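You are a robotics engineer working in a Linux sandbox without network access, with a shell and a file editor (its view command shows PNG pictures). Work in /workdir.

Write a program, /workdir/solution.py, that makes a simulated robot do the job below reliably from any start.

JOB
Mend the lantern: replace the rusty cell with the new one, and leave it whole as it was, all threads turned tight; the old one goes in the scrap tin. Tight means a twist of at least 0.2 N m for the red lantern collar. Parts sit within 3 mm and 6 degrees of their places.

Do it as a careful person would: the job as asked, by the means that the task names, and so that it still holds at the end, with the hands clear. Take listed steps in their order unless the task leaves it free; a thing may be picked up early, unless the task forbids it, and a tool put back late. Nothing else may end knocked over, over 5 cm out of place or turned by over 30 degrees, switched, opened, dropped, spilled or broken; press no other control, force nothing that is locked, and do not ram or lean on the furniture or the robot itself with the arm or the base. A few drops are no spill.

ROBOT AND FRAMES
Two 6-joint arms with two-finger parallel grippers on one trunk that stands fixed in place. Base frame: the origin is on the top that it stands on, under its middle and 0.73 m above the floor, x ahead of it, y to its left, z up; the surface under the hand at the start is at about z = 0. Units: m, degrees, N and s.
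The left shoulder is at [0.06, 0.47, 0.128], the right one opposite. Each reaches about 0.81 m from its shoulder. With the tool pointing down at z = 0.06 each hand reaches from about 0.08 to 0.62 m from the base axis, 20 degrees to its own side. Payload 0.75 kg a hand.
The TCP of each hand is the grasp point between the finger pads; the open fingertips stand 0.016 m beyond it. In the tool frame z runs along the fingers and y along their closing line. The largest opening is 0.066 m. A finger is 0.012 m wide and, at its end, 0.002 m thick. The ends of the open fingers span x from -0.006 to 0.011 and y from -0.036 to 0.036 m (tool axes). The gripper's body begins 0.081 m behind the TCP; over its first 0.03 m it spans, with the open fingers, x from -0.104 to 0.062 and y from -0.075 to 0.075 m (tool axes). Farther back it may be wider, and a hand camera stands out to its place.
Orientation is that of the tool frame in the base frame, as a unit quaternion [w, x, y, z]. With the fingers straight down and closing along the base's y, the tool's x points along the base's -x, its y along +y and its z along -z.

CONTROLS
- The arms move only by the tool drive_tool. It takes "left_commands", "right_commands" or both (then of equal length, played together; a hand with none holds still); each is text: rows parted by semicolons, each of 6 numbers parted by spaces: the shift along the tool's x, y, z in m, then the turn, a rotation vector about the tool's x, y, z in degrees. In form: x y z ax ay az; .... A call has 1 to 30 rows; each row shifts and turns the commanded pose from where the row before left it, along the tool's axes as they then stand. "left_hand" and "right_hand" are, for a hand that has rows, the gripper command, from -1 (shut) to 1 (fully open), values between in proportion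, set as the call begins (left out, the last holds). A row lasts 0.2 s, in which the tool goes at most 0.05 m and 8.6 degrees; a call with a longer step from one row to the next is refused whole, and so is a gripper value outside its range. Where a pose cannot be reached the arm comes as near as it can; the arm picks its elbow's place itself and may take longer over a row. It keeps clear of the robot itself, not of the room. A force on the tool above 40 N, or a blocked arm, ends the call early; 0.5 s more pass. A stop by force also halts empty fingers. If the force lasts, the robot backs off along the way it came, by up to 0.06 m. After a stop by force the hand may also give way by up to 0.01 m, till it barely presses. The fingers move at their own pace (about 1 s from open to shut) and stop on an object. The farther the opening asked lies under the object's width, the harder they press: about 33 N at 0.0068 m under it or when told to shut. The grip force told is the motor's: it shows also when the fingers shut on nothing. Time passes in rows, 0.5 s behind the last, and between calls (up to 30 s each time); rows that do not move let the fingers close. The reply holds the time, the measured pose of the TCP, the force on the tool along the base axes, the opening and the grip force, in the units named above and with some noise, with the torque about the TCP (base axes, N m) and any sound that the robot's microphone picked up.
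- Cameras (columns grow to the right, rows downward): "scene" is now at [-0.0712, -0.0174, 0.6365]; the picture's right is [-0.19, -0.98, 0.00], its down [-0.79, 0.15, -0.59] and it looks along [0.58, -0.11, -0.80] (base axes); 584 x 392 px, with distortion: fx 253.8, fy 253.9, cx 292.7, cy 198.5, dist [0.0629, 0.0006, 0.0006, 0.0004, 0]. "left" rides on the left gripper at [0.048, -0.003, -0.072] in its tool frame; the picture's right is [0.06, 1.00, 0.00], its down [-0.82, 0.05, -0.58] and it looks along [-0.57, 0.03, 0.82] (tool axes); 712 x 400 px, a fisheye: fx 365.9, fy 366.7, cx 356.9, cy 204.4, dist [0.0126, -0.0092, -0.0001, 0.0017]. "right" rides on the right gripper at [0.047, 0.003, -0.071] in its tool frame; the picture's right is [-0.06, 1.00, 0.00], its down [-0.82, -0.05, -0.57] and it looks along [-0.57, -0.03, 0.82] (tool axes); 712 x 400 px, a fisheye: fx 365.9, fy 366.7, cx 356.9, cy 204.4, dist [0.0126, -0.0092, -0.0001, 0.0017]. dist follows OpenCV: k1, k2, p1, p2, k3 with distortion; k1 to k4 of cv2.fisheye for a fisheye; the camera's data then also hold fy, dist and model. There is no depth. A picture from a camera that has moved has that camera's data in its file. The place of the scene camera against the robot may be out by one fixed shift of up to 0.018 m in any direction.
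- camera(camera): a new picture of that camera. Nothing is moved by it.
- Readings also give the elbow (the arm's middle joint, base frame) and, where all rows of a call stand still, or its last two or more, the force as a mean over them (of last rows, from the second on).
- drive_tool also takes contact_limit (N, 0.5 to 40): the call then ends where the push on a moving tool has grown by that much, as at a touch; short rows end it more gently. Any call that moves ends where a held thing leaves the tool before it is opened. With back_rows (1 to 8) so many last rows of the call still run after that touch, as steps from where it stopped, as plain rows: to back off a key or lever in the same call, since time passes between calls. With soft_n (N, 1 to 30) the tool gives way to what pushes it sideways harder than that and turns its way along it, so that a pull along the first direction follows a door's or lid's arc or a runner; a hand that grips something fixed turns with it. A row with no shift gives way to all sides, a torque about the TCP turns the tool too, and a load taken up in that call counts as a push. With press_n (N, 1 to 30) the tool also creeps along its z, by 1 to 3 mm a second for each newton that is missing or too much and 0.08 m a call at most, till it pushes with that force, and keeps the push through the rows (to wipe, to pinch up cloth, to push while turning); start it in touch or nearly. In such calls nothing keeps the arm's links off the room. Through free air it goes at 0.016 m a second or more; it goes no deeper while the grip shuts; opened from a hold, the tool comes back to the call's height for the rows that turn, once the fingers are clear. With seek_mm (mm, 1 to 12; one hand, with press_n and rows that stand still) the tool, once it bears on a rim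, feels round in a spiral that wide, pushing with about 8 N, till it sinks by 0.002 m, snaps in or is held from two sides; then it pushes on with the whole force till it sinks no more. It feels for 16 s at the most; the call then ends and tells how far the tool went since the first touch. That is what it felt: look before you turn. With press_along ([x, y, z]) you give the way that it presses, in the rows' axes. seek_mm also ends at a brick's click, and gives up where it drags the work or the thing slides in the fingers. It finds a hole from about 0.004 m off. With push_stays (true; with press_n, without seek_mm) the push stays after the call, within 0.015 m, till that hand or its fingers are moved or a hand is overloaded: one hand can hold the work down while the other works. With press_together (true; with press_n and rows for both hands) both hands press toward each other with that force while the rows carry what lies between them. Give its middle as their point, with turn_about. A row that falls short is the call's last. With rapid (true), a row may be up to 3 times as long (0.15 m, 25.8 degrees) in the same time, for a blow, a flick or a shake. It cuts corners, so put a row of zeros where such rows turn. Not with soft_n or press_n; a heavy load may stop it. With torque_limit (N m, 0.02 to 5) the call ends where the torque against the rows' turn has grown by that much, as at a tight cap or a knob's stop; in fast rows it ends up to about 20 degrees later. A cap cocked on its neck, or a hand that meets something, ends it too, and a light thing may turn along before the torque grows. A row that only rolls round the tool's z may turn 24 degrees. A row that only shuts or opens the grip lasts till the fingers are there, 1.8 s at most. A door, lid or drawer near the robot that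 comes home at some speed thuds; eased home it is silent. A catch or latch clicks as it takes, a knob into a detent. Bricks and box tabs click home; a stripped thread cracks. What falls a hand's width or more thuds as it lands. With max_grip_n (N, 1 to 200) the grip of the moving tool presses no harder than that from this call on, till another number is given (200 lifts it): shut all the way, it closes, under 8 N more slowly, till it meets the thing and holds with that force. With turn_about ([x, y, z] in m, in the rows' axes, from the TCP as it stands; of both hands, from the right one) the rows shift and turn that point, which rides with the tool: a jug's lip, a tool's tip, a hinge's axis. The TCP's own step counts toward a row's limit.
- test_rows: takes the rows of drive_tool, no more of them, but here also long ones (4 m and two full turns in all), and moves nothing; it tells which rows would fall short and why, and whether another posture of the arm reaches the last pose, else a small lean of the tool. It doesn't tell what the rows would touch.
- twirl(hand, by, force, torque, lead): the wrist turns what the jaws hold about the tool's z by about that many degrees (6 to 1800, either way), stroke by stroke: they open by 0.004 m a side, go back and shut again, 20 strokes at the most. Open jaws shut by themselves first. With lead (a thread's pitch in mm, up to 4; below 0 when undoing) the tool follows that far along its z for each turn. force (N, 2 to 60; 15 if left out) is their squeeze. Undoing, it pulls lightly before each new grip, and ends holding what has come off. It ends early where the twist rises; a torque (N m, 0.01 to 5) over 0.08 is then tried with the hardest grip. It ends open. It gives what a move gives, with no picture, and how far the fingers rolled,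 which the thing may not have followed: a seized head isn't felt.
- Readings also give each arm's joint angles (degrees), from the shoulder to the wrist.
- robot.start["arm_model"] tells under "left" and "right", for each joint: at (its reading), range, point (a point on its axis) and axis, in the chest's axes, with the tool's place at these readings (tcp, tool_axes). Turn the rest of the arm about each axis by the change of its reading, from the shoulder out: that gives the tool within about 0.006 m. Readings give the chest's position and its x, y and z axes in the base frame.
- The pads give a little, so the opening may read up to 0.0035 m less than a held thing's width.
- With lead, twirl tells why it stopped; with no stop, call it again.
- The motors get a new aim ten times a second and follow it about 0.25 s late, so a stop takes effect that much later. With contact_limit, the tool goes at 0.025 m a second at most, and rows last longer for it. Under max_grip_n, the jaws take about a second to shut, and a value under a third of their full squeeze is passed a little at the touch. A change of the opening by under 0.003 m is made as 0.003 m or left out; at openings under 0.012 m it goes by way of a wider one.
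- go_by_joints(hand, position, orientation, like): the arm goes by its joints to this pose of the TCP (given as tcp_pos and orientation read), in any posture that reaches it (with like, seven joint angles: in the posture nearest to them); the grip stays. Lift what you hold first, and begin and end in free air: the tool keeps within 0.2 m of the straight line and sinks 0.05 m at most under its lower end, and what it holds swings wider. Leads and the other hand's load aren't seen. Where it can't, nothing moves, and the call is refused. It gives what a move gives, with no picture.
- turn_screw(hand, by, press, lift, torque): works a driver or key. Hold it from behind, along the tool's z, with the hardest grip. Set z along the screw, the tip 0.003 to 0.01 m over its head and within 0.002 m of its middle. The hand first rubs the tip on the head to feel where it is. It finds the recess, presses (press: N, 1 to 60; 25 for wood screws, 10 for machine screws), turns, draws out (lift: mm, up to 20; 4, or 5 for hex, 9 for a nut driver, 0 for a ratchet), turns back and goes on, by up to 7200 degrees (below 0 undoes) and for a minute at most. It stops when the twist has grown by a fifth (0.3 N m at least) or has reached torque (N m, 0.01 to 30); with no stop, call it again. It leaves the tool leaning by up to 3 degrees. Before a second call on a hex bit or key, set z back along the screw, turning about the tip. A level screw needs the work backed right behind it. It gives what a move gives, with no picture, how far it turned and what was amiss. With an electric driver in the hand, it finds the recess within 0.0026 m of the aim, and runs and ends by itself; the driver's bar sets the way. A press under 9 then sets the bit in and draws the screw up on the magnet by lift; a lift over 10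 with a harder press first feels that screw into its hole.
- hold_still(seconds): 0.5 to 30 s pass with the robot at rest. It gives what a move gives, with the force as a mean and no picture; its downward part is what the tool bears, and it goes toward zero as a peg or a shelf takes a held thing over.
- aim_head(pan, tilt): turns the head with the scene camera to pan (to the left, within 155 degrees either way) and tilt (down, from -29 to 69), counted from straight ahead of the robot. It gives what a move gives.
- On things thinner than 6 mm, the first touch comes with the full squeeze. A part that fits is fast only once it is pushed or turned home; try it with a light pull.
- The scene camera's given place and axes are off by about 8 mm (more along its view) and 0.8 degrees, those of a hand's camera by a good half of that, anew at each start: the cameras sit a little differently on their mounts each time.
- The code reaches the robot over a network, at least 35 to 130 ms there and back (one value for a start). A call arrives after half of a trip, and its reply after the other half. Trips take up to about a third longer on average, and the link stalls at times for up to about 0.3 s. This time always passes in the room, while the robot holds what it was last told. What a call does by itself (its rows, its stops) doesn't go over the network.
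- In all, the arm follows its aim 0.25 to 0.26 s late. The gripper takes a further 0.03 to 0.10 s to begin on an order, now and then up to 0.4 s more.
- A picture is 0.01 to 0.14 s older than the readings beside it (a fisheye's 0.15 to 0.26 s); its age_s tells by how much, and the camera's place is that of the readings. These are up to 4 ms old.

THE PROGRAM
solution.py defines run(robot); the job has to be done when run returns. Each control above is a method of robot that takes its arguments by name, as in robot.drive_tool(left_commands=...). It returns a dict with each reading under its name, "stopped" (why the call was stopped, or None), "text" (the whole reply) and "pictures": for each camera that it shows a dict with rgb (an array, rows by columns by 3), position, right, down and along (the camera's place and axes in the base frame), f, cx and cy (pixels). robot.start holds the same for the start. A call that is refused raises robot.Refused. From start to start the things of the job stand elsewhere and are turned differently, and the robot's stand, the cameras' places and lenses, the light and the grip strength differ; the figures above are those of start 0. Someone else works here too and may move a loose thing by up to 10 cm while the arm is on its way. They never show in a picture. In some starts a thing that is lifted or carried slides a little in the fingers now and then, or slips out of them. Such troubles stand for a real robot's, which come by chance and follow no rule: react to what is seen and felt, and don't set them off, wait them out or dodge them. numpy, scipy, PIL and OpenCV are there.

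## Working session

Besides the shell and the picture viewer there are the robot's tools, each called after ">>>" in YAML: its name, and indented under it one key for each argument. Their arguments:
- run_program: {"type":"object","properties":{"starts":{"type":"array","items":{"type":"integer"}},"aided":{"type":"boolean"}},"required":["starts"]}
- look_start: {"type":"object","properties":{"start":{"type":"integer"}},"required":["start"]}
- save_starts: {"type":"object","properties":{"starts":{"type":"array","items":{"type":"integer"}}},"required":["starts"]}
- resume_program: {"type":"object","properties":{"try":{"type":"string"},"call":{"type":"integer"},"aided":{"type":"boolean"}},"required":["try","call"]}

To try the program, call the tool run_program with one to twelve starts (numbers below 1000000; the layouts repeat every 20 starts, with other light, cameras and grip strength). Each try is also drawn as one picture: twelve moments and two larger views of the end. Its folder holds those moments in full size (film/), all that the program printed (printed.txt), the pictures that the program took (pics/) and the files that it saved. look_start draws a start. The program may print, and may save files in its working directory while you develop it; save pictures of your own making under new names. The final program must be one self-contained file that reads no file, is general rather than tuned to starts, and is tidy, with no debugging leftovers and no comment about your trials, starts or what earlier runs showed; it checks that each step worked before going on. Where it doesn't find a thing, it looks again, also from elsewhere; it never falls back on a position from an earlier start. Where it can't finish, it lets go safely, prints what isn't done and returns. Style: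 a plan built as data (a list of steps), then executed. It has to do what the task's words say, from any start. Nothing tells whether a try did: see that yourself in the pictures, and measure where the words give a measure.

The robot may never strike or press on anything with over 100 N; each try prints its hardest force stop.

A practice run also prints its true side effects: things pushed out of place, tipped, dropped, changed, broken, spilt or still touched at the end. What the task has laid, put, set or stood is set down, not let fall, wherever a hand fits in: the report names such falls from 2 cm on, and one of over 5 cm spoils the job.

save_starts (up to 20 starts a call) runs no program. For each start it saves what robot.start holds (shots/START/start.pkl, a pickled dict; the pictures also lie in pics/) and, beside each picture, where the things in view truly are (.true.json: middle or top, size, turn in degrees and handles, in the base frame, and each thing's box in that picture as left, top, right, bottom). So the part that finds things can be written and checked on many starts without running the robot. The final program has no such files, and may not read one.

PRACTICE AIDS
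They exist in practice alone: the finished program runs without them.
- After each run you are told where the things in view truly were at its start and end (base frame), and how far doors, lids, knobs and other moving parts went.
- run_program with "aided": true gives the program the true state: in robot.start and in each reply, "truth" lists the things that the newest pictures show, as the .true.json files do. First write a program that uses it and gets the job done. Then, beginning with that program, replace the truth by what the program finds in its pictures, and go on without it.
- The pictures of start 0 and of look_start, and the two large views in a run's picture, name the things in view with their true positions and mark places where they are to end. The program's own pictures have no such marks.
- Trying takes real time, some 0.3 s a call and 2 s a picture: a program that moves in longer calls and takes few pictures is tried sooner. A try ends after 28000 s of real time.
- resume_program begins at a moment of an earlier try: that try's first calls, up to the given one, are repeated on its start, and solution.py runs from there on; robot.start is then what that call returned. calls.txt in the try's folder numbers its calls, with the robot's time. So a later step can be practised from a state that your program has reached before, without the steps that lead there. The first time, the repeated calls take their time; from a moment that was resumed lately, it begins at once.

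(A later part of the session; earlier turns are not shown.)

```bash
cd /workdir && ls && wc -l src/*.py && cat mk.sh && cat src/10_base.py src/20_arm.py
```

```text
dev
mk.sh
pics
runs
shots
solution.py
src
start0
  191 src/10_base.py
  238 src/20_arm.py
  182 src/30_calib.py
  429 src/40_shapes.py
  230 src/50_bench.py
  638 src/60_job.py
 1908 total
#!/bin/bash
cd /workdir
if [ "$1" = final ]; then cat src/*.py | grep -v '#DBG' > solution.py; else cat src/*.py dev/dbg.py $1 > solution.py; fi
python -c "import ast;ast.parse(open('solution.py').read())"; wc -l solution.py
import cv2
import numpy as np
from scipy.optimize import least_squares
from scipy.spatial import KDTree
from scipy.spatial.transform import Rotation

UP = np.array([0.0, 0.0, 1.0])
TOOL_DOWN = np.diag([-1.0, 1.0, -1.0])
PAD = np.array([0.0, 0.0, 0.008])
FINGERTIP, MAX_OPENING = 0.016, 0.066


class Trouble(Exception):
    """A step cannot be finished."""


class Mishap(Trouble):
    """An attempt failed in a way that another attempt may mend."""


# ---------------------------------------------------------------- geometry

def rotation(vector):
    return cv2.Rodrigues(np.asarray(vector, float))[0]


def rotation_vector(matrix):
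    return Rotation.from_matrix(matrix).as_rotvec()


def about_z(angle):
    return rotation([0.0, 0.0, angle])


def unit(v):
    return v / (np.linalg.norm(v, axis=-1, keepdims=True) + 1e-12)


def at_height(point, z):
    return np.array([point[0], point[1], z])


def gap(a, b):
    return float(np.hypot(a[0] - b[0], a[1] - b[1]))


def bearing(a, b):
    return float(np.arctan2(b[1] - a[1], b[0] - a[0]))


def wrapped(angle, period=2 * np.pi):
    return (angle + period / 2) % period - period / 2


class Pose:
    """A rigid frame: axes R (as columns) and origin p."""

    def __init__(self, R, p):
        self.R, self.p = np.asarray(R, float), np.asarray(p, float)

    def __matmul__(self, other):
        return Pose(self.R @ other.R, self.R @ other.p + self.p)

    def inverse(self):
        return Pose(self.R.T, -self.R.T @ self.p)

    def apply(self, points):
        return np.asarray(points) @ self.R.T + self.p

    def local(self, points):
        return (np.asarray(points) - self.p) @ self.R

    def shifted(self, shift):
        return Pose(self.R, self.p + shift)

    def nudged(self, x):
        """Shifted by x[:3] and turned about its origin by x[3:], both in the parent's axes."""
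        return Pose(rotation(x[3:6]) @ self.R, self.p + x[:3])

    def error_to(self, other):
        return np.r_[other.p - self.p, rotation_vector(other.R @ self.R.T)]


def hand_pose(point, yaw, lean=0.0, roll=0.0):
    """Fingers down, the camera looking towards yaw, the fingertips leaning that way by lean."""
    return Pose(about_z(yaw) @ rotation([0, -lean, 0]) @ rotation([roll, 0, 0]) @ TOOL_DOWN, point)


def yaw_of(pose):
    return float(np.arctan2(-pose.R[0, 1], pose.R[1, 1]))


# ---------------------------------------------------------------- pictures

class View:
    """A picture with its lens and its camera's pose."""

    def __init__(self, data):
        self.rgb = np.asarray(data["rgb"], np.float32)
        self.f = np.array([data["f"], data.get("fy", data["f"])])
        self.centre = np.array([data["cx"], data["cy"]])
        self.k = np.r_[data.get("dist", []), np.zeros(5)]
        self.fisheye = data.get("model") == "fisheye"
        u, _, v = np.linalg.svd(np.array([data["right"], data["down"], data["along"]], float).T)
        self.pose = Pose(u @ v, data["position"])
        self.joints = self.opening = self.tool = self.held = None
        self.tensors, self.colours = {}, {}

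    def pixels(self, points, pose=None):
        x, y, z = np.moveaxis((pose or self.pose).local(points), -1, 0)
        k = self.k
        if self.fisheye:
            r = np.hypot(x, y) + 1e-12
            t = np.arctan2(r, z)
            s = np.minimum(t * t, 2.5)
            scale = t * (1 + s * (k[0] + s * (k[1] + s * (k[2] + s * k[3])))) / r
        else:
            z = np.maximum(z, 1e-3)
            s = (x * x + y * y) / (z * z)
            scale = (1 + s * (k[0] + s * k[1])) / z
        return np.stack([x * scale, y * scale], -1) * self.f + self.centre

    def rays(self, pixels):
        q = (np.asarray(pixels, float) - self.centre) / self.f
        d = np.linalg.norm(q, axis=-1, keepdims=True) + 1e-12
        t, k = d, self.k
        for _ in range(8):
            s = t * t
            t = d / (1 + s * (k[0] + s * (k[1] + self.fisheye * s * (k[2] + s * k[3]))))
        t = t if self.fisheye else np.arctan(t)
        return np.concatenate([q / d * np.sin(t), np.cos(t)], -1) @ self.pose.R.T

    def on_plane(self, pixels, z):
        rays = self.rays(pixels)
        return self.pose.p + rays * (z - self.pose.p[2]) / np.minimum(rays[..., 2:], -1e-3)

    def inside(self, pixels, margin=4):
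        size = np.array(self.rgb.shape[1::-1])
        return np.all((pixels >= margin) & (pixels <= size - 1 - margin), axis=-1)


def sample(image, pixels):
    """The image's values at these (fractional) pixels."""
    flat = np.asarray(pixels, np.float32).reshape(-1, 2)
    count = len(flat)
    flat = np.concatenate([flat, np.zeros((1024 - count % 1024, 2), np.float32)]).reshape(-1, 1024, 2)
    values = cv2.remap(image, flat, None, cv2.INTER_LINEAR, borderMode=cv2.BORDER_REPLICATE)
    return values.reshape(-1, *image.shape[2:])[:count].reshape(*np.shape(pixels)[:-1], *image.shape[2:])


def redness(rgb):
    return (rgb[..., 0] - rgb[..., 1]) / (rgb.sum(-1) + 30)


def blueness(rgb):
    return (rgb[..., 2] - rgb[..., 0]) / (rgb.sum(-1) + 30)


def ramp(value, low, high):
    return np.clip((value - low) / (high - low), 0, 1)


def image_normals(view, pose, points, tangents):
    """Pixels of a contour, and its normals there (to the left of the tangents' way)."""
    pixels = view.pixels(points, pose)
    along = unit(view.pixels(points + 1e-4 * unit(tangents), pose) - pixels)
    return pixels, np.stack([along[:, 1], -along[:, 0]], -1)


def find_edges(view, pixels, normals, reach, rate):
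    """Seeks along each normal the step that rate(inner colour, outer colour) likes best."""
    steps = np.arange(-reach - 2, reach + 2.01, 0.5)
    profile = sample(view.rgb, pixels[:, None] + normals[:, None] * steps[:, None])
    slope = np.linalg.norm(profile[:, 6:-2] - profile[:, 2:-6], axis=-1)
    steps = steps[4:-4]
    merit = rate(profile[:, :-8], profile[:, 8:]) * np.sqrt(slope) * np.exp(-0.5 * (steps / (reach + 1)) ** 2)
    found = pixels + normals * steps[merit.argmax(1), None]
    fine = np.arange(-2.5, 2.51, 0.5)
    for _ in range(2):
        profile = sample(view.rgb, found[:, None] + normals[:, None] * fine[:, None])
        profile = profile - profile[:, :1]
        rise = profile[:, -1:]
        share = np.clip((profile * rise).sum(-1) / ((rise * rise).sum(-1) + 1), 0, 1)
        found = found + normals * (2.5 - 0.25 * (share[:, 1:] + share[:, :-1]).sum(1))[:, None]
    return found, (merit.max(1) > 1.0) & view.inside(found)


def solve(residuals, start, scale):
    """Robust least squares; residuals are in standard deviations."""
    return least_squares(residuals, start, loss="soft_l1", x_scale=scale, max_nfev=25).x


# ---------------------------------------------------------------- arms

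JOINTS = [0, 1, 3, 4, 5, 6]
OFFSET_SPREAD = np.radians([1.0, 0.8, 0.8, 2.0, 2.0, 2.0])
FRICTION_BAND = np.radians([0.08, 0.6, 0.35, 0.08, 0.15, 0.1])
STRAIGHT_ELBOW, EASY_ELBOW = np.radians([15, 24])
MOST_BACKWARD, LEAST_WRIST = np.radians([-27, 12])
FIRM_PUSH = 9.0


class Arm:
    """One arm: its kinematics, its calibration, and motion that allows for joint friction."""

    def __init__(self, robot, side):
        self.robot, self.side = robot, side
        start = robot.start
        model, chest = start["arm_model"][side], np.array(start["chest position"])
        self.home_joints = np.radians(model["at"])[JOINTS]
        self.limits = np.radians(model["range"])[JOINTS]
        self.limits[1, 0], self.limits[4, 0] = MOST_BACKWARD, LEAST_WRIST
        self.pivots = np.array(model["point"])[JOINTS] + chest
        self.axes = unit(np.array(model["axis"])[JOINTS])
        u, _, v = np.linalg.svd(np.array(model["tool_axes"]).T)
        self.home = Pose(u @ v, np.array(model["tcp"]) + chest)
        self.shoulder = self.pivots[1]
        self.origin = np.zeros(3)
        self.offsets = np.zeros(6)
        self.band = FRICTION_BAND.copy()
        self.slack = np.zeros(6)
        self.read(start)
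        self.given_mount = self.pose.inverse() @ View(start["pictures"][side]).pose
        self.mount = self.given_mount
        self.command = self.joints.copy()
        self.held = self.grip = None
        self.calibrated = self.parked = False

    def chain(self, joints):
        """The tool's pose and the Jacobian at these joint angles."""
        R, t, pivots, axes = np.eye(3), np.zeros(3), [], []
        for pivot, axis, angle in zip(self.pivots, self.axes, joints - self.home_joints):
            pivots.append(R @ pivot + t)
            axes.append(R @ axis)
            turn = rotation(axis * angle)
            t, R = t + R @ (pivot - turn @ pivot), R @ turn
        pose = Pose(R, t) @ self.home
        return pose.shifted(self.origin), np.vstack([np.cross(axes, pose.p - np.array(pivots)).T, np.array(axes).T])

    def forward(self, joints):
        return self.chain(joints)[0]

    def inverse(self, pose, seed):
        """Joint readings at which the tool truly has this pose, or None."""
        joints = seed + self.offsets
        for _ in range(40):
            now, jacobian = self.chain(joints)
            error = now.error_to(pose)
            if np.abs(error).max() < 1e-5:
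                joints = joints - self.offsets
                within = (joints > self.limits[:, 0] + 0.04) & (joints < self.limits[:, 1] - 0.04)
                return joints if within.all() else None
            step = np.linalg.solve(jacobian.T @ jacobian + 1e-6 * np.eye(6), jacobian.T @ error)
            joints = joints + step * min(1.0, 0.3 / np.abs(step).max())
            joints[2], joints[4] = max(joints[2], STRAIGHT_ELBOW), max(joints[4], 0.5 * LEAST_WRIST)
        return None

    def reaches(self, pose):
        """Whether the pose lies well within reach, in the usual elbow-up posture."""
        heading = bearing(self.shoulder, pose.p)
        seed = self.home_joints.copy()
        seed[1:5] = np.radians([10, 80, 0, 90])
        for joint, wanted in ((0, heading), (5, yaw_of(pose))):
            now, jacobian = self.chain(seed)
            has = bearing(self.shoulder, now.p) if joint == 0 else yaw_of(now)
            seed[joint] += wrapped(wanted - has) * np.sign(jacobian[5, joint])
        seed[5] = wrapped(seed[5])
        joints = self.inverse(pose, seed)
        return joints is not None and joints[2] > EASY_ELBOW

    @property
    def pose(self):
        """The tool's true pose."""
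        return self.forward(self.joints + self.offsets)

    def read(self, reply):
        """Takes a reply's readings; the TCP's position sharpens the rounded joint angles."""
        side = self.side
        joints = np.radians(reply[side + "_joint angles"])[JOINTS]
        pose, jacobian = self.chain(joints)
        lever = jacobian[:3]
        miss = self.origin + reply[side + "_tcp_pos"] - pose.p
        self.joints = joints + lever.T @ np.linalg.solve(lever @ lever.T + 0.06 * np.eye(3), miss)
        self.opening = reply[side + "_gripper_width"]
        self.squeeze = reply[side + "_gripper_force"]  #DBG
        self.force = np.array(reply[side + "_force"])
        self.moment = np.array(reply[side + "_moment"])
        self.reply = reply

    def call(self, control, **arguments):
        self.read(getattr(self.robot, control)(**arguments))
        return self.reply

    def send(self, commands, opening=None, **options):
        """Drives the commanded pose through these joint angles, one row each."""
        if opening is not None:
            options[self.side + "_hand"] = float(np.clip(2 * opening / MAX_OPENING - 1, -1, 1))
        poses = [self.forward(joints) for joints in [self.command, *commands]]
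        steps = [a.inverse() @ b for a, b in zip(poses, poses[1:])]
        rows = [" ".join(f"{v:.5f}" for v in np.r_[s.p, np.degrees(rotation_vector(s.R))]) for s in steps]
        reply = self.call("drive_tool", **{self.side + "_commands": ";".join(rows)}, **options)
        self.command = commands[-1]
        if reply["stopped"]:
            self.command, self.slack = self.joints.copy(), np.zeros(6)
            raise Mishap(f"the {self.side} arm was {reply['stopped'].split(';')[0]}")
        return reply

    def path(self, goal, stride, swing=0.11):
        """Joint readings along the straight way to the goal; the wrist never rolls through its back."""
        start = self.pose
        headings = [bearing(self.shoulder, pose.p) for pose in (start, goal)]
        twist = headings[1] + wrapped(yaw_of(goal) - headings[1]) - headings[0] - wrapped(yaw_of(start) - headings[0])
        tilt = rotation_vector(about_z(-twist) @ goal.R @ start.R.T)
        count = int(max(1, np.ceil(np.linalg.norm(goal.p - start.p) / stride),
                        np.ceil(np.linalg.norm(tilt + twist * UP) / swing)))
        way = [self.joints]
        for share in np.arange(1, count + 1) / count:
            turn = about_z(share * twist) @ rotation(share * tilt)
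            joints = self.inverse(Pose(turn @ start.R, start.p + share * (goal.p - start.p)), way[-1])
            if joints is not None:
                way += self.rows_between(way[-1], joints)
        if joints is None:
            raise Mishap(f"the {self.side} arm cannot reach {goal.p.round(3)}")
        return way[1:]

    def rows_between(self, start, end):
        """Joint angles from start to end, in steps that are short enough for a row."""
        speeds = [self.chain(joints)[1] @ (end - start) for joints in (start, (start + end) / 2, end)]
        rows = np.linalg.norm(np.reshape(speeds, (3, 2, 3)), axis=2) / [0.036, 0.12]
        return list(np.linspace(start, end, 2 + int(max(rows.max(), np.abs(end - start).max() / 0.2)))[1:])

    def follow(self, way):
        """Runs along a path in free air, leading each joint by its friction band."""
        for first in range(0, len(way), 28):
            before, command, slack = self.joints, self.command, self.slack
            rest = command - before - slack
            commands, last, lead = [], before, slack
            for joints in way[first:first + 28]:
                step = joints - last
                lead = np.where(np.abs(step) > 5e-4, 0.85 * self.band * np.sign(step), 0.8 * lead)
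                if not commands and len(way) > 1:
                    commands.append(last + rest + lead)
                commands.append(joints + rest + lead)
                last = joints
            self.send(commands)
            moved = self.joints - before
            slack = np.clip(self.command - self.joints - rest, -self.band, self.band)
            sliding = (moved * lead > 0) & (np.abs(moved) > 2e-3) & (np.abs(step) > 5e-4)
            self.slack = np.where(sliding, 0.85 * self.band * np.sign(moved), slack)

    def move(self, goal, stride=0.03, within=None):
        """Goes straight to a true pose; with within (m), corrects until it is that near."""
        for _ in range(8):
            self.follow(self.path(goal, stride))
            error = self.pose.error_to(goal)
            if within is None or np.linalg.norm(error * [1, 1, 0.5, 0.06, 0.06, 0.02]) < within:
                break

    def draw_up(self, rise):
        """Rises straight, in short steps of which each corrects the one before."""
        start = self.pose
        trace = []  #DBG
        for height in np.linspace(0, rise, 2 + int(rise / 0.0035))[1:]:
            self.move(start.shifted(height * UP))
            trace.append('%.1f(%.1f,%.1f)' % tuple(mm(self.pose.p - start.p)[[2, 0, 1]]))  #DBG
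        log('draw', *trace)  #DBG

    def nudge(self, change):
        """Shifts and turns the command a little, lets the arm settle and returns the upward force."""
        joints = self.inverse(self.forward(self.command + self.offsets).nudged(change), self.command)
        if joints is None:
            raise Mishap(f"the {self.side} arm is at the end of its reach")
        return self.send([joints] * 4).get(self.side + "_mean force", self.force)[2]

    def lower(self, goal, touch=4.0, guided=(-1.0, -1.0)):
        """Feels its way down to the goal and tells whether it met something.

        guided: the heights between which other things may guide the load, and a firmer push is allowed."""
        forces, lags, push = [], [], 0.0
        trace = []  #DBG
        for _ in range(80):
            error, height = self.pose.error_to(goal), self.pose.p[2]
            touched = push > (FIRM_PUSH if guided[0] < height < guided[1] else touch)
            if touched or error[2] > -0.0013:
                break
            if push > 2.5:
                goal, error[:2] = Pose(goal.R, at_height(self.pose.p, goal.p[2])), 0
            steer = 0.5 if height > guided[1] and error[2] < -0.006 else 0.15
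            sink = max(-0.002 if push > 2.5 else -0.003, 0.45 * error[2])
            lags.append(self.command - self.joints)
            forces.append(self.nudge(np.r_[steer * error[:2], sink, 0.4 * steer * error[3:5], 0]))
            push = forces[-1] - np.median(forces[-12:-1]) if len(forces) > 2 else 0.0
            trace.append('%.1f(%.1f,%.1f)F%.1f' % (self.pose.p[2] * 1000, *mm(self.pose.error_to(goal)[:2]), forces[-1]))  #DBG
        log('lower', touched, ' '.join(trace if len(trace) < 12 else trace[:-8:3] + trace[-8:]), 'maxF %.1f' % max(forces[:-2] or [0]))  #DBG
        if touched:
            self.send([self.joints + np.median(lags[-7:], axis=0)] * 3)
        return touched

    def roll(self, angle, rise=0.0, pace=0.35):
        """Rolls the command about the tool's axis."""
        start, commands = self.forward(self.command + self.offsets), [self.command]
        count = int(np.ceil(abs(angle) / pace))
        for share in np.arange(1, count + 1) / count:
            commands.append(self.inverse(Pose(start.R @ about_z(share * angle), start.p + share * rise * UP), commands[-1]))
            if commands[-1] is None:
                raise Mishap(f"the {self.side} wrist cannot roll that far")
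        self.send(commands[1:])

    def set_opening(self, opening, **options):
        self.send([self.command] * 3, opening=opening, **options)

    def release(self):
        self.set_opening(MAX_OPENING)
        self.held = self.grip = None

    def holds(self):
        """Whether the part that was gripped is still between the fingers."""
        return self.held is not None and abs(self.opening - self.held.width) < 0.012

    def look(self):
        """A picture from the hand's camera, taken at rest, with its true pose."""
        self.call("hold_still", seconds=0.5)
        view = View(self.robot.camera(camera=self.side)["pictures"][self.side])
        view.joints, view.opening, view.tool = self.joints, self.opening, self.pose
        view.pose = view.tool @ self.mount
        if self.held:
            view.held = view.tool @ self.grip, self.held.model
        seen(self, view)  #DBG
        return view
```

```bash
cd /workdir && cat src/60_job.py
```

```text
# ---------------------------------------------------------------- the job

SQUEEZE, HALF_FACET = 25, np.pi / 16
PITCH, COLLAR_TIGHT, TIGHT_TWIST = 0.004, 0.038, 0.32
GOOD_FIT, SURE_FIT = 0.42, 0.5
AIMS = 1e-3 * np.array([(0, 0, 0), (0, 0, 0), (1.5, 0, 0), (-1.5, 0, 0), (0, 1.5, 0), (0, -1.5, 0)])

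# Views of the lantern for calibration: yaw, lean and roll in degrees, then distance and height in m.
SURVEY = [(0, 0, 0, 0.045, 0.17), (50, 0, 0, 0.04, 0.17), (50, 0, 0, 0.09, 0.22), (0, 20, 15, 0.09, 0.18),
          (-50, 0, 0, 0.04, 0.17), (-50, -12, -15, 0.02, 0.19), (0, 0, 0, 0.1, 0.16), (-10, 0, 0, 0.02, 0.2),
          (0, 10, -15, 0.07, 0.17), (90, 0, 0, 0.05, 0.17), (30, -15, 0, 0.0, 0.17), (-30, 25, 0, 0.11, 0.15)]


class Job:
    def __init__(self, robot):
        self.robot, self.bench = robot, Bench()
        self.worker, self.helper = self.arms = [Arm(robot, "left"), Arm(robot, "right")]
        self.twists = []

    # ---- getting about

    def rise(self, arm):
        goal = self.bench.lifted(arm, arm.pose) if self.bench.lantern else arm.pose
        if goal.p[2] > arm.pose.p[2] + 0.004:
            arm.move(goal, stride=0.008)

    def travel(self, arm, goal, within=None):
        """Up, across and down to the goal, with the other arm out of the way."""
        self.park(self.helper if arm is self.worker else self.worker)
        arm.parked = False
        above = self.bench.lifted(arm, goal)
        if gap(arm.pose.p, goal.p) > 0.015 or np.linalg.norm(arm.pose.error_to(goal)[3:]) > 0.2:
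            self.rise(arm)
            arm.move(above, stride=0.012 if arm.held else 0.03, within=within if above.p[2] < goal.p[2] + 0.004 else None)
        if np.abs(arm.pose.error_to(goal) * [1, 1, 1, 0.1, 0.1, 0.1]).max() > 0.003:
            arm.move(goal, stride=0.012, within=within)

    def park(self, arm):
        if not arm.parked:
            self.rise(arm)
            arm.move(hand_pose([0.32, 0.9 * arm.shoulder[1], 0.24], 0.0))
            arm.parked = True

    def arm_for(self, point):
        """The worker if it reaches this point, else the helper; calibrated."""
        arm = self.worker
        if least_lean(arm, point) is None and gap(point, self.helper.shoulder) < gap(point, arm.shoulder) + 0.1:
            arm = self.helper
        self.survey(arm)
        return arm

    # ---- calibrating

    def survey_pose(self, arm, yaw, lean, roll, back, height):
        """One view of the lantern, swung towards the shoulder until the arm reaches it."""
        centre = self.bench.lantern.p
        heading = bearing(arm.shoulder, centre)
        yaw, lean, roll = np.radians([yaw, lean, roll]) * [np.sign(arm.shoulder[1]), 1, 1] + [heading, 0, 0]
        pose = hand_pose(about_z(yaw) @ [-back, -np.tan(roll) * (height - 0.03), height], yaw, lean, roll)
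        for swing in np.radians(np.arange(0, 45, 5)):
            swung = self.bench.lifted(arm, Pose(rotation(swing * about_z(heading) @ [0, -1, 0]), centre) @ pose)
            if arm.reaches(swung.shifted(0.005 * UP)):
                return swung
        return None

    def survey(self, arm):
        """Calibrates an arm and its camera on the lantern; the first arm also measures the lantern's place."""
        if arm.calibrated:
            return
        bench, known, views, cameras, mount = self.bench, self.worker.calibrated, [], [], None
        for entry in SURVEY:
            pose = self.survey_pose(arm, *entry)
            if pose is None:
                continue
            self.travel(arm, pose)
            view = arm.look()
            if mount is None:
                mount = fit_mount(view, arm.given_mount)
                arm.mount = mount or arm.mount
                view.pose = view.tool @ arm.mount
            if not known and not views:
                bench.place_lantern(match_foot(view, bench.lantern.p) or bench.lantern)
            camera = fit_camera(view, bench.lantern)
            if camera is not None:
                views.append(view)
                cameras.append(camera)
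        if len(views) < 4:
            raise Mishap(f"the {arm.side} camera does not see the lantern")
        lantern, screws, miss = calibrate(arm, views, cameras, bench.lantern, known)
        log('calib', arm.side, len(views), screws, '%.2f' % miss, dg(arm.offsets), mm(arm.mount.p), mm(lantern.p), dg(rotation_vector(lantern.R)))  #DBG
        if screws < 5 or miss > 1.5:
            raise Mishap(f"the {arm.side} camera's views of the lantern do not agree")
        arm.calibrated = True
        if known:
            arm.origin = bench.lantern.p - lantern.p
        else:
            bench.place_lantern(lantern)

    # ---- finding things

    def look_over(self, pan=0):
        """A picture of the whole bench from the head, with both arms out of the way."""
        for arm in self.arms:
            self.park(arm)
        self.robot.aim_head(pan=pan, tilt=58)
        self.robot.hold_still(seconds=0.5)
        return self.aligned(View(self.robot.camera(camera="scene")["pictures"]["scene"]))

    def aligned(self, view):
        """The head's picture, with its camera shifted so that the lantern shows where it has been measured."""
        if self.worker.calibrated:
            centre = self.bench.lantern.p
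            for foot, _ in spot_colour(view, FOOT, bench_grid(centre, 0.06, 0.003), 1):
                view.pose = view.pose.shifted(centre - foot)
        return view

    def look_at(self, arm, point, turn=0.0):
        """A picture of this point from the hand's camera, or None where the arm does not get there."""
        vantage = self.bench.vantage(arm, point, bearing(arm.shoulder, point) + turn)
        if vantage is None:
            return None
        self.travel(arm, vantage)
        return arm.look()

    def hints(self, view, part):
        """Places at which the head's picture shows something like the part."""
        places = self.bench.places_for(part, [0.3, 0, 0], 0.48, 0.006)
        return [place for place, _ in spot_colour(view, part.model, places, 4)]

    def recognise(self, arm, part, point, turn=0.0):
        """Looks for the part on the bench round this point, and notes its pose if it is there."""
        view = self.look_at(arm, point, turn)
        if view is None:
            return False
        spots = spot_colour(view, part.model, self.bench.places_for(part, point, 0.14, 0.004), 4)
        fits = [part.model.fit(view, place) for place in [at_height(point, 0.0)] + [place for place, _ in spots]]
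        pose, score = best(fit for fit in fits if fit[0] and self.bench.vacant(part.model.middle(fit[0])[None], part)[0])
        log('recognise', part.name, pose and (mm(pose.p), dg(attitude(pose))), '%.2f' % score)  #DBG
        shown(view, part.model, pose, '%s %.2f' % (part.name, score))  #DBG
        if score > GOOD_FIT:
            part.pose, part.place = pose, ON_BENCH
        return score > GOOD_FIT

    def guesses(self, part):
        """Where to look for a part, and from which side: where it was, then at the head's hints."""
        if part.place == ON_BENCH and part.pose is not None:
            yield from ((part.middle, turn) for turn in (0.0, 0.8, -0.8))
        for pan, turn in ((0, 0.0), (20, 0.8), (-20, -0.8)):
            yield from ((place, turn) for place in self.hints(self.look_over(pan), part))

    def locate(self, part, arm=None):
        """Finds a part on the bench, standing or else fallen; returns the arm that has seen it."""
        for fallen in sorted({part.fallen, part.shape in FALLEN}):
            part.fallen = fallen
            for point, turn in self.guesses(part):
                finder = arm or self.arm_for(point)
                if self.recognise(finder, part, point, turn):
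                    self.settle_attitude(finder, part)
                    return finder
        raise Trouble(f"the {part.name} is not to be found")

    def settle_attitude(self, arm, part):
        """Looks at one end of a lying part to tell which it is, and notes when a part stands upright."""
        heading, tilt = attitude(part.pose)
        if part.fallen and tilt > 0.01:
            turn = wrapped(heading - bearing(arm.shoulder, part.middle), np.pi) if tilt < 3 else 0.6
            self.recognise(arm, part, part.middle, turn)
        if part.fallen and attitude(part.pose)[1] < 0.1:
            part.fallen, part.pose = False, upright(at_height(part.middle, 0.0))

    def fit_standing(self, view, part, pose):
        """The pose near this one at which the part stands, and its score."""
        seated = abs(pose.p[2] - part.seat) < 0.001
        hidden = NECK_TOP - part.seat if seated and part.seat < NECK_TOP - 0.01 else -1.0
        return fit_shape(view, part.shape, pose, on_level(0.005 if seated else 0.01), hidden)

    def refine(self, arm, part):
        """Measures a part that stands right under the hand."""
        view = arm.look()
        pose, score = self.fit_standing(view, part, part.pose)
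        log('refine', part.name, mm(pose.p), mm(pose.p - part.pose.p), '%.2f' % score)  #DBG
        shown(view, part.shape, pose, '%s refine %.2f' % (part.name, score))  #DBG
        if score < GOOD_FIT - 0.1:
            self.doubt(part)
            raise Mishap(f"the {part.name} is not where it was")
        part.pose = pose

    def doubt(self, part):
        """Notes that a part may have fallen over; unless it was on the bench, it may be anywhere, also on the lantern."""
        part.fallen = True
        if part.place != ON_BENCH:
            part.place, part.pose = LOST, upright(at_height(self.bench.lantern.p, min(part.rim, 0.08)))

    def shows_in_tin(self, view, part):
        floor = self.bench.tin.pose.apply(bench_grid(0.02 * UP, 0.032, 0.004) * [1.4, 1, 1])
        share = sample(colour_map(view, part.shape.colour), view.pixels(floor)).mean()
        log('in tin?', '%.2f' % share)  #DBG
        return share > 0.06

    def seek(self, part):
        """Finds a lost part: in its seat or perched above it, in the tin or on the bench."""
        view = self.look_at(self.worker, self.bench.lantern.p)
        pose, score = best(self.fit_standing(view, part, pose) for pose in (self.bench.seat_pose(part), part.pose))
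        log('in seat?', part.name, mm(pose.p - self.bench.lantern.p), '%.2f' % score)  #DBG
        shown(view, part.shape, pose, '%s seat? %.2f' % (part.name, score))  #DBG
        if score > SURE_FIT and part.shape.shows_colour(view, pose):
            part.place, part.pose, part.fallen = IN_LANTERN, pose, False
            return
        if part.shape is OLD_CELL:
            tin = self.bench.tin
            if self.shows_in_tin(self.locate(tin).look(), part):
                part.place, part.pose, part.fallen = IN_TIN, upright(at_height(tin.pose.p, TIN_FLOOR)), False
                return
        self.locate(part)

    def check_grip(self, arm):
        """Measures how the held part lies in the fingers, and returns the picture."""
        part, view = arm.held, arm.look()
        if not arm.holds():
            raise Mishap(f"the {part.name} has left the fingers")
        guess = view.tool @ arm.grip
        pose, score = fit_held(view, part.model, guess)
        log('in hand', part.name, 'w', arm.opening, 'at', mm(pose.p), 'change', mm((pose.p - guess.p) @ view.tool.R), 'tilt', dg(attitude(pose)), '%.2f' % score)  #DBG
        shown(view, part.model, pose, '%s held %.2f' % (part.name, score))  #DBG
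        if score > GOOD_FIT:
            arm.grip = view.tool.inverse() @ pose
        elif part.model is HEAD:
            self.check_reflector(arm, view, score)
        view.held = view.tool @ arm.grip, part.model
        return view

    def check_reflector(self, arm, view, to_beat):
        """Sees whether the fingers hold the reflector alone; from then on it is a part of its own."""
        head, reflector = arm.held, self.bench.parts["reflector"]
        pose, score = fit_held(view, REFLECTOR, upright(view.tool.apply(PAD) - reflector.hold * UP))
        log('reflector alone?', mm(pose.p), dg(attitude(pose)), '%.2f' % score)  #DBG
        shown(view, REFLECTOR, pose, 'refl? %.2f' % score)  #DBG
        if score > max(to_beat, 0.3) and view.tool.local(pose.p)[2] > FINGERTIP - 0.003:
            arm.held, arm.grip = reflector, view.tool.inverse() @ pose
            reflector.place, head.shape = IN_HAND, BARE_HEAD
            self.doubt(head)
            raise Mishap("the light head has slid out from under its reflector")

    # ---- taking

    def pick(self, arm, part, lean):
        """Takes a part that stands upright."""
        place, stack = part.pose.p, self.bench.at(IN_LANTERN) if part.place == IN_LANTERN else [part]
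        pose = next(self.bench.ways(arm, lambda yaw: grasp_pose(place + part.hold * UP, yaw, lean), place, stack), None)
        if pose is None:
            raise Trouble(f"there is no room to grip the {part.name}")
        highest = max(other.top for other in stack)
        self.travel(arm, at_least(pose, highest + 0.03), within=0.002)
        if part.place == ON_BENCH or part.shape is not COLLAR:
            self.refine(arm, part)
        pose, part.tilt = pose.shifted(part.pose.p - place), 0.0
        arm.move(at_least(pose, min(highest + 0.024, pose.p[2] + 0.03)), stride=0.008)
        self.grasp(arm, part, pose)

    def grasp(self, arm, part, pose):
        """Feels down to the pose, shuts the fingers on the part and lifts it."""
        if not arm.lower(pose, touch=6.0) or arm.pose.p[2] < pose.p[2] + 0.004:
            arm.set_opening(0, max_grip_n=SQUEEZE)
        log('closed', part.name, arm.opening, arm.squeeze, mm(arm.pose.p))  #DBG
        if abs(arm.opening - part.width) > 0.004:
            self.doubt(part)
            raise Mishap(f"the fingers did not close on the {part.name}")
        source, part.place = part.place, IN_HAND
        arm.held, arm.grip = part, arm.pose.inverse() @ part.pose
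        arm.grip.p[1] -= arm.grip.apply(part.pose.local(pose.apply(PAD)) * UP)[1]
        if source == IN_LANTERN:
            self.draw_out(arm)
        else:
            self.rise(arm)
            self.check_grip(arm)

    def draw_out(self, arm):
        """Eases the held part off the lantern; the twist keeps its facets from catching on those of the next."""
        part, head = arm.held, self.bench.parts["head"]
        arm.roll(-HALF_FACET, rise=0.002, pace=0.1)
        if part.shape is GLOBE and head.place == IN_LANTERN:
            self.shed_head(arm)
        arm.draw_up(part.rim + 0.004 - (arm.pose @ arm.grip).p[2])
        self.rise(arm)
        view = self.check_grip(arm)
        if head.place == IN_LANTERN and not self.head_shows(view, part.pose.p, 0.0215):
            self.land(arm, part.pose.p, IN_LANTERN, part.rim)
            if not self.head_shows(arm.look(), part.pose.p, 0.0215):
                self.doubt(head)
            raise Mishap(f"the light head came along with the {part.name}")

    def shed_head(self, arm):
        """Lifts the globe a little, and sways it for as long as the light head clings to it."""
< truncated lines 296-320 >
...(f"there is no room to grip the fallen {part.name}")

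    def turn_over(self, part, finder):
        arm, pose = self.fallen_grip(part)
        if arm is not finder:
            self.survey(arm)
            self.locate(part, arm)
            arm, pose = self.fallen_grip(part)
        self.travel(arm, at_least(pose, part.top + 0.024), within=0.002)
        self.grasp(arm, part, pose)
        self.set_down(arm, [arm])

    # ---- setting down

    def hover(self, arm, pose, rim=0.0):
        """Brings the held part over this pose of the hand, clear of the rim, and takes a picture."""
        if pose is None:
            raise Mishap(f"there is no room to set the {arm.held.name} down")
        self.travel(arm, pose.shifted((max(rim - (pose @ arm.grip).p[2], 0) + 0.018) * UP), within=0.002)
        return self.check_grip(arm)

    def land(self, arm, point, place, rim=0.0):
        """Lowers the held part, guided from the rim on, and lets go if it comes to rest on the point."""
        part = arm.held
        goal = carry_pose(arm.grip, point, yaw_of(arm.pose), part.tilt)
        guided = (goal.p[2] + 0.005, goal.p[2] + rim - point[2] + 0.002) if rim else (-1.0, -1.0)
        touched = arm.lower(goal.shifted(-0.012 * UP), guided=guided)
        pose = arm.pose @ arm.grip
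        log('put', part.name, touched, mm(pose.p - point), 'tilt', dg(attitude(pose)))  #DBG
        if not arm.holds():
            raise Mishap(f"the {part.name} has left the fingers")
        if not touched or pose.p[2] > point[2] + (0.01 if part.fallen else 0.006):
            return False
        part.place, part.pose = place, Pose(pose.R if part.fallen else np.eye(3), at_height(pose.p, point[2]))
        arm.release()
        arm.move(at_least(arm.pose, part.top + 0.03), stride=0.008)
        return True

    def set_down(self, arm, takers):
        """Sets the held part where the takers reach it, after a look whether that spot is still bare."""
        bench, part = self.bench, arm.held
        pose = bench.landing(arm, takers)
        point, yaw = (pose @ arm.grip).p, yaw_of(pose)
        log('landing', mm(point), dg(yaw))  #DBG
        bench.taken.append(at_height(point, 0.0))
        view = self.hover(arm, pose, point[2] + bench.ceiling() - 0.014)
        around = bench_grid(at_height(point, 0.01), 0.03, 0.005)
        around = around[in_sight(view, None, around)]
        covered = sum(sample(colour_map(view, colour), view.pixels(around)).sum() for colour in ("blue", "dull", "red"))
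        log('bare?', len(around), '%.1f' % covered)  #DBG
        if covered > 15:
            raise Mishap(f"something stands where the {part.name} was to go")
        self.hover(arm, carry_pose(arm.grip, point, yaw, part.tilt))
        if not self.land(arm, point, ON_BENCH):
            raise Mishap(f"the {part.name} did not come to rest on the bench")
        bench.taken.pop()
        if not part.fallen:
            self.refine(arm, part)

    def into_lantern(self, arm):
        bench, part = self.bench, arm.held
        neck, point = CAPPED_NECK if bench.parts["head"].place == IN_LANTERN else NECK, bench.seat_pose(part).p
        for aim in AIMS:
            view = self.hover(arm, next(bench.ways_down(arm, point, bench.at(IN_LANTERN)), None), part.rim)
            pose, score = fit_shape(view, neck, upright(at_height(point, 0.0)), on_level(0.004))
            log('neck', mm(pose.p - bench.lantern.p), '%.2f' % score)  #DBG
            shown(view, neck, pose, 'neck %.2f' % score)  #DBG
            if score > GOOD_FIT and gap(pose.p, bench.lantern.p) < 0.006:
                point = at_height(pose.p, part.seat)
            if self.land(arm, point + aim, IN_LANTERN, part.rim):
                if part.shape is not COLLAR:
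                    self.refine(arm, part)
                return
        raise Mishap(f"the {part.name} does not go into its place")

    def into_tin(self, arm):
        part, tin = arm.held, self.bench.tin
        point, yaw = tin.pose.p, bearing(arm.shoulder, tin.pose.p)
        self.travel(arm, self.bench.lifted(arm, carry_pose(arm.grip, point + about_z(yaw) @ [-0.035, 0, 0.095], yaw)))
        view = self.check_grip(arm)
        pose, score = TIN.fit_near(view, tin.pose)
        log('tin', mm(pose.p), mm(pose.p - point), '%.2f' % score)  #DBG
        shown(view, TIN, pose, 'tin %.2f' % score)  #DBG
        if score > GOOD_FIT:
            tin.pose = pose
        else:
            self.locate(tin, arm)
        floor = at_height(tin.pose.p, TIN_FLOOR)
        self.hover(arm, next(self.bench.ways_down(arm, floor, [tin]), None), tin.top)
        if not self.land(arm, floor, IN_TIN):
            raise Mishap(f"the {part.name} did not come to rest in the tin")
        if not self.shows_in_tin(arm.look(), part):
            self.doubt(part)
            raise Mishap(f"the {part.name} does not show in the tin")

    def advance(self, part, goal):
        """Moves a part once: to its goal or, to stand it up or to hand it over, to a spot of the bench."""
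        bench, finder = self.bench, None
        if part.place == ON_BENCH:
            finder = self.locate(part)
            if part.fallen:
                return self.turn_over(part, finder)
            if goal == ON_BENCH:
                return
        ends = [part.pose.p] + {ON_BENCH: [], IN_TIN: [bench.tin.pose.p], IN_LANTERN: [bench.lantern.p]}[goal]
        arms = [self.worker, self.helper] if part.place == ON_BENCH else [self.worker]
        arm, takers = next((arm for arm in arms if least_lean(arm, *ends) is not None), None), [self.worker]
        if arm is None:
            arm, takers, goal, ends = self.arm_for(part.pose.p), self.arms, ON_BENCH, ends[:1]
        if goal == ON_BENCH:
            ends.append(next(bench.free_spots(part, takers), part.pose.p))
        lean = least_lean(arm, *ends)
        if lean is None:
            raise Trouble(f"the {part.name} is out of reach")
        log('transfer', part.name, arm.side, 'lean', dg(lean), goal, mm(ends[-1]))  #DBG
        self.survey(arm)
        if finder and arm is not finder:
            self.locate(part, arm)
        self.pick(arm, part, lean)
        if goal == ON_BENCH:
            self.set_down(arm, takers)
        elif goal == IN_TIN:
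            self.into_tin(arm)
        else:
            self.into_lantern(arm)

    # ---- the collar's thread

    def at_collar(self, height, turn):
        """The upright hand's pose at the collar, when that has its underside at this height."""
        centre = self.bench.lantern.p
        point = at_height(centre, height + self.bench.parts["collar"].hold)
        return grasp_pose(point, bearing(self.worker.shoulder, centre) + turn, 0.0)

    def grip_collar(self, height, turn):
        """Rolls the open hand round the collar to this turn, and shuts it."""
        arm, goal = self.worker, self.at_collar(height, turn)
        if gap(arm.pose.p, goal.p) > 0.01 or arm.pose.p[2] > goal.p[2] + 0.02:
            self.travel(arm, at_least(self.at_collar(height, 0.0), LANTERN_TOP + 0.026), within=0.0015)
            arm.move(self.at_collar(0.078, 0.0), stride=0.008, within=0.0015)
            arm.move(self.at_collar(height, 0.0), stride=0.006)
        arm.roll(wrapped(yaw_of(arm.pose) - yaw_of(goal) + turn) - turn)
        arm.move(goal, stride=0.006, within=0.001)
        arm.set_opening(0, max_grip_n=SQUEEZE)
        if abs(arm.opening - self.bench.parts["collar"].width) > 0.004:
            raise Mishap("the fingers did not close on the collar")

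    def collar_is_free(self):
        """Raises the gripped collar a little, and sees whether the lantern's foot stays down."""
        arm, start = self.worker, self.worker.pose
        arm.move(start.shifted(0.008 * UP), stride=0.004)
        view = arm.look()
        cameras = [self.bench.lantern.shifted(rise * UP).inverse() @ view.pose for rise in (0, arm.pose.p[2] - start.p[2])]
        misses = see_foot(view, cameras[0], 12)
        log('free?', mm(arm.pose.p - start.p), [(len(misses(c)), round(float(np.median(misses(c))), 1)) for c in cameras], arm.force)  #DBG
        arm.move(start.shifted(0.001 * UP), stride=0.003)
        stayed, risen = (misses(camera) for camera in cameras)
        return not len(stayed) or abs(np.median(stayed)) < abs(np.median(risen))

    def turn_until_tight(self):
        """Turns the collar stroke by stroke until the twist has grown enough above that of free running."""
        arm, growth = self.worker, 0.0
        while growth < TIGHT_TWIST:
            sunk = PITCH * sum(angle for angle, _ in self.twists) / (2 * np.pi)
            if sunk > 6 * PITCH:
                raise Trouble("the collar does not get tight")
            self.grip_collar(max(COLLAR_TIGHT, self.bench.parts["collar"].seat - sunk), np.pi / 2)
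            arm.nudge([0, 0, -0.002, 0, 0, 0])
            turned = 0.0
            trace = []  #DBG
            while turned < 3.1 and growth < TIGHT_TWIST:
                angle = np.radians(20 if growth < 0.08 else 8 if growth < 0.2 else 4)
                arm.roll(angle, -PITCH * angle / (2 * np.pi), pace=0.12)
                turned += angle
                self.twists.append((angle, arm.moment[2]))
                growth = arm.moment[2] - np.median([twist for _, twist in self.twists[:20]])
                trace.append('%.2f/%.0f/%.0f' % (arm.moment[2], arm.force[2], arm.pose.p[2] * 1000))  #DBG
            log('screw', '%.1f' % (sunk * 1000), *trace)  #DBG
            arm.release()
        return sum(angle for angle, _ in self.twists) / (2 * np.pi)

    # ---- the steps of the plan

    def find_lantern(self):
        bench = self.bench
        for pan in (0, 25, -25):
            bench.overview = self.look_over(pan)
            foot = spot_colour(bench.overview, FOOT, bench_grid([0.3, 0, 0], 0.3, 0.006), 1)
            if foot and foot[0][1] > 0.6:
                break
        else:
            raise Trouble("the lantern is not to be found")
        bench.place_lantern(upright(foot[0][0]))
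        self.worker, self.helper = sorted(self.arms, key=lambda arm: gap(arm.shoulder, bench.lantern.p))
        self.survey(self.worker)
        self.aligned(bench.overview)

    def find_loose_things(self):
        for part in self.bench.at(ON_BENCH):
            part.pose = next((upright(place) for place in self.hints(self.bench.overview, part)), None)
        for part in self.bench.at(ON_BENCH):
            self.locate(part)
        self.bench.map_clutter()

    def unscrew(self):
        arm, collar = self.worker, self.bench.parts["collar"]
        for stroke in range(14):
            self.grip_collar(min(COLLAR_TIGHT + stroke * PITCH / 2, collar.seat), -np.pi / 2)
            arm.roll(-np.pi, PITCH / 2)
            log('undo', stroke, mm(arm.pose.p), arm.force, arm.moment, arm.opening)  #DBG
            undone = COLLAR_TIGHT + (stroke + 1) * PITCH / 2 > collar.seat and self.collar_is_free()
            arm.release()
            if undone:
                arm.roll(np.pi / 2)
                return
        raise Trouble("the collar does not come off")

    def put(self, name, goal):
        part = self.bench.parts[name]
        for _ in range(8):
            if part.place == ON_HEAD or part.place == goal and part.settled:
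                return
            self.advance(part, goal)
        raise Trouble(f"the {name} could not be put {goal}")

    def screw_down(self):
        """A collar that binds before it has run down its thread is undone and started anew."""
        if self.turn_until_tight() < 2.3:
            self.twists = []
            self.unscrew()
            raise Mishap("the collar binds too early")

    def withdraw(self):
        self.rise(self.worker)  #DBG
        self.look_at(self.worker, self.bench.lantern.p)  #DBG
        for arm in self.arms:
            self.park(arm)
        self.look_over()  #DBG

    # ---- when something goes wrong

    def free_hands(self):
        """Opens the hands that carry nothing, notes what they have lost, and raises both."""
        for arm in self.arms:
            if arm.held and not arm.holds():
                self.doubt(arm.held)
            if not arm.holds() and (arm.held or not arm.parked):
                arm.release()
            self.rise(arm)

    def unload(self):
        for arm in self.arms:
            if arm.held:
                self.set_down(arm, [arm])

    def recover(self):
        """Sets down what is still held, and finds what has been moved or lost."""
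        self.free_hands()
        self.unload()
        if self.worker.calibrated:
            for part in self.bench.at(ON_BENCH):
                if part is not self.bench.tin or not self.bench.at(IN_TIN):
                    self.locate(part)
            for part in self.bench.at(LOST):
                self.seek(part)

    def carry_out(self, step, *arguments):
        for attempt in range(6):
            try:
                if attempt:
                    self.recover()
                return step(self, *arguments)
            except (Mishap, self.robot.Refused) as mishap:
                print(f"Mishap: {mishap}.")
                log('MISHAP', mishap)  #DBG
        raise Trouble("there were too many mishaps")

    def give_up(self):
        """Sets down what is held and takes the hands away, as far as that can be done."""
        for action in (self.free_hands, self.unload, self.free_hands, self.unload, self.withdraw):
            try:
                action()
            except (Trouble, self.robot.Refused) as trouble:
                print(f"While letting go: {trouble}.")


PLAN = [
    ("find the lantern", Job.find_lantern),
    ("find the new cell and the scrap tin", Job.find_loose_things),
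    ("unscrew the collar", Job.unscrew),
    ("take the collar off", Job.put, "collar", ON_BENCH),
    ("take the globe off", Job.put, "globe", ON_BENCH),
    ("take the light head with its reflector off", Job.put, "head", ON_BENCH),
    ("put the rusty cell in the scrap tin", Job.put, "rusty cell", IN_TIN),
    ("put the new cell in", Job.put, "new cell", IN_LANTERN),
    ("put the light head back", Job.put, "head", IN_LANTERN),
    ("put the reflector back, if it has come off", Job.put, "reflector", IN_LANTERN),
    ("put the globe back", Job.put, "globe", IN_LANTERN),
    ("put the collar back", Job.put, "collar", IN_LANTERN),
    ("screw the collar tight", Job.screw_down),
    ("take the hands away", Job.withdraw),
]


def run(robot):
    job = Job(robot)
    first = restore(job)  #DBG
    for index, (_, *step) in enumerate(PLAN):
        if index < first: continue  #DBG
        checkpoint(job, index)  #DBG
        log('STEP', _)  #DBG
        try:
            job.carry_out(*step)
        except Trouble as trouble:
            log('TROUBLE', trouble)  #DBG
            job.give_up()
            print(f"Stopped: {trouble}. Not done: " + "; ".join(entry[0] for entry in PLAN[index:]) + ".")
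            return
    print("The lantern is mended.")
```

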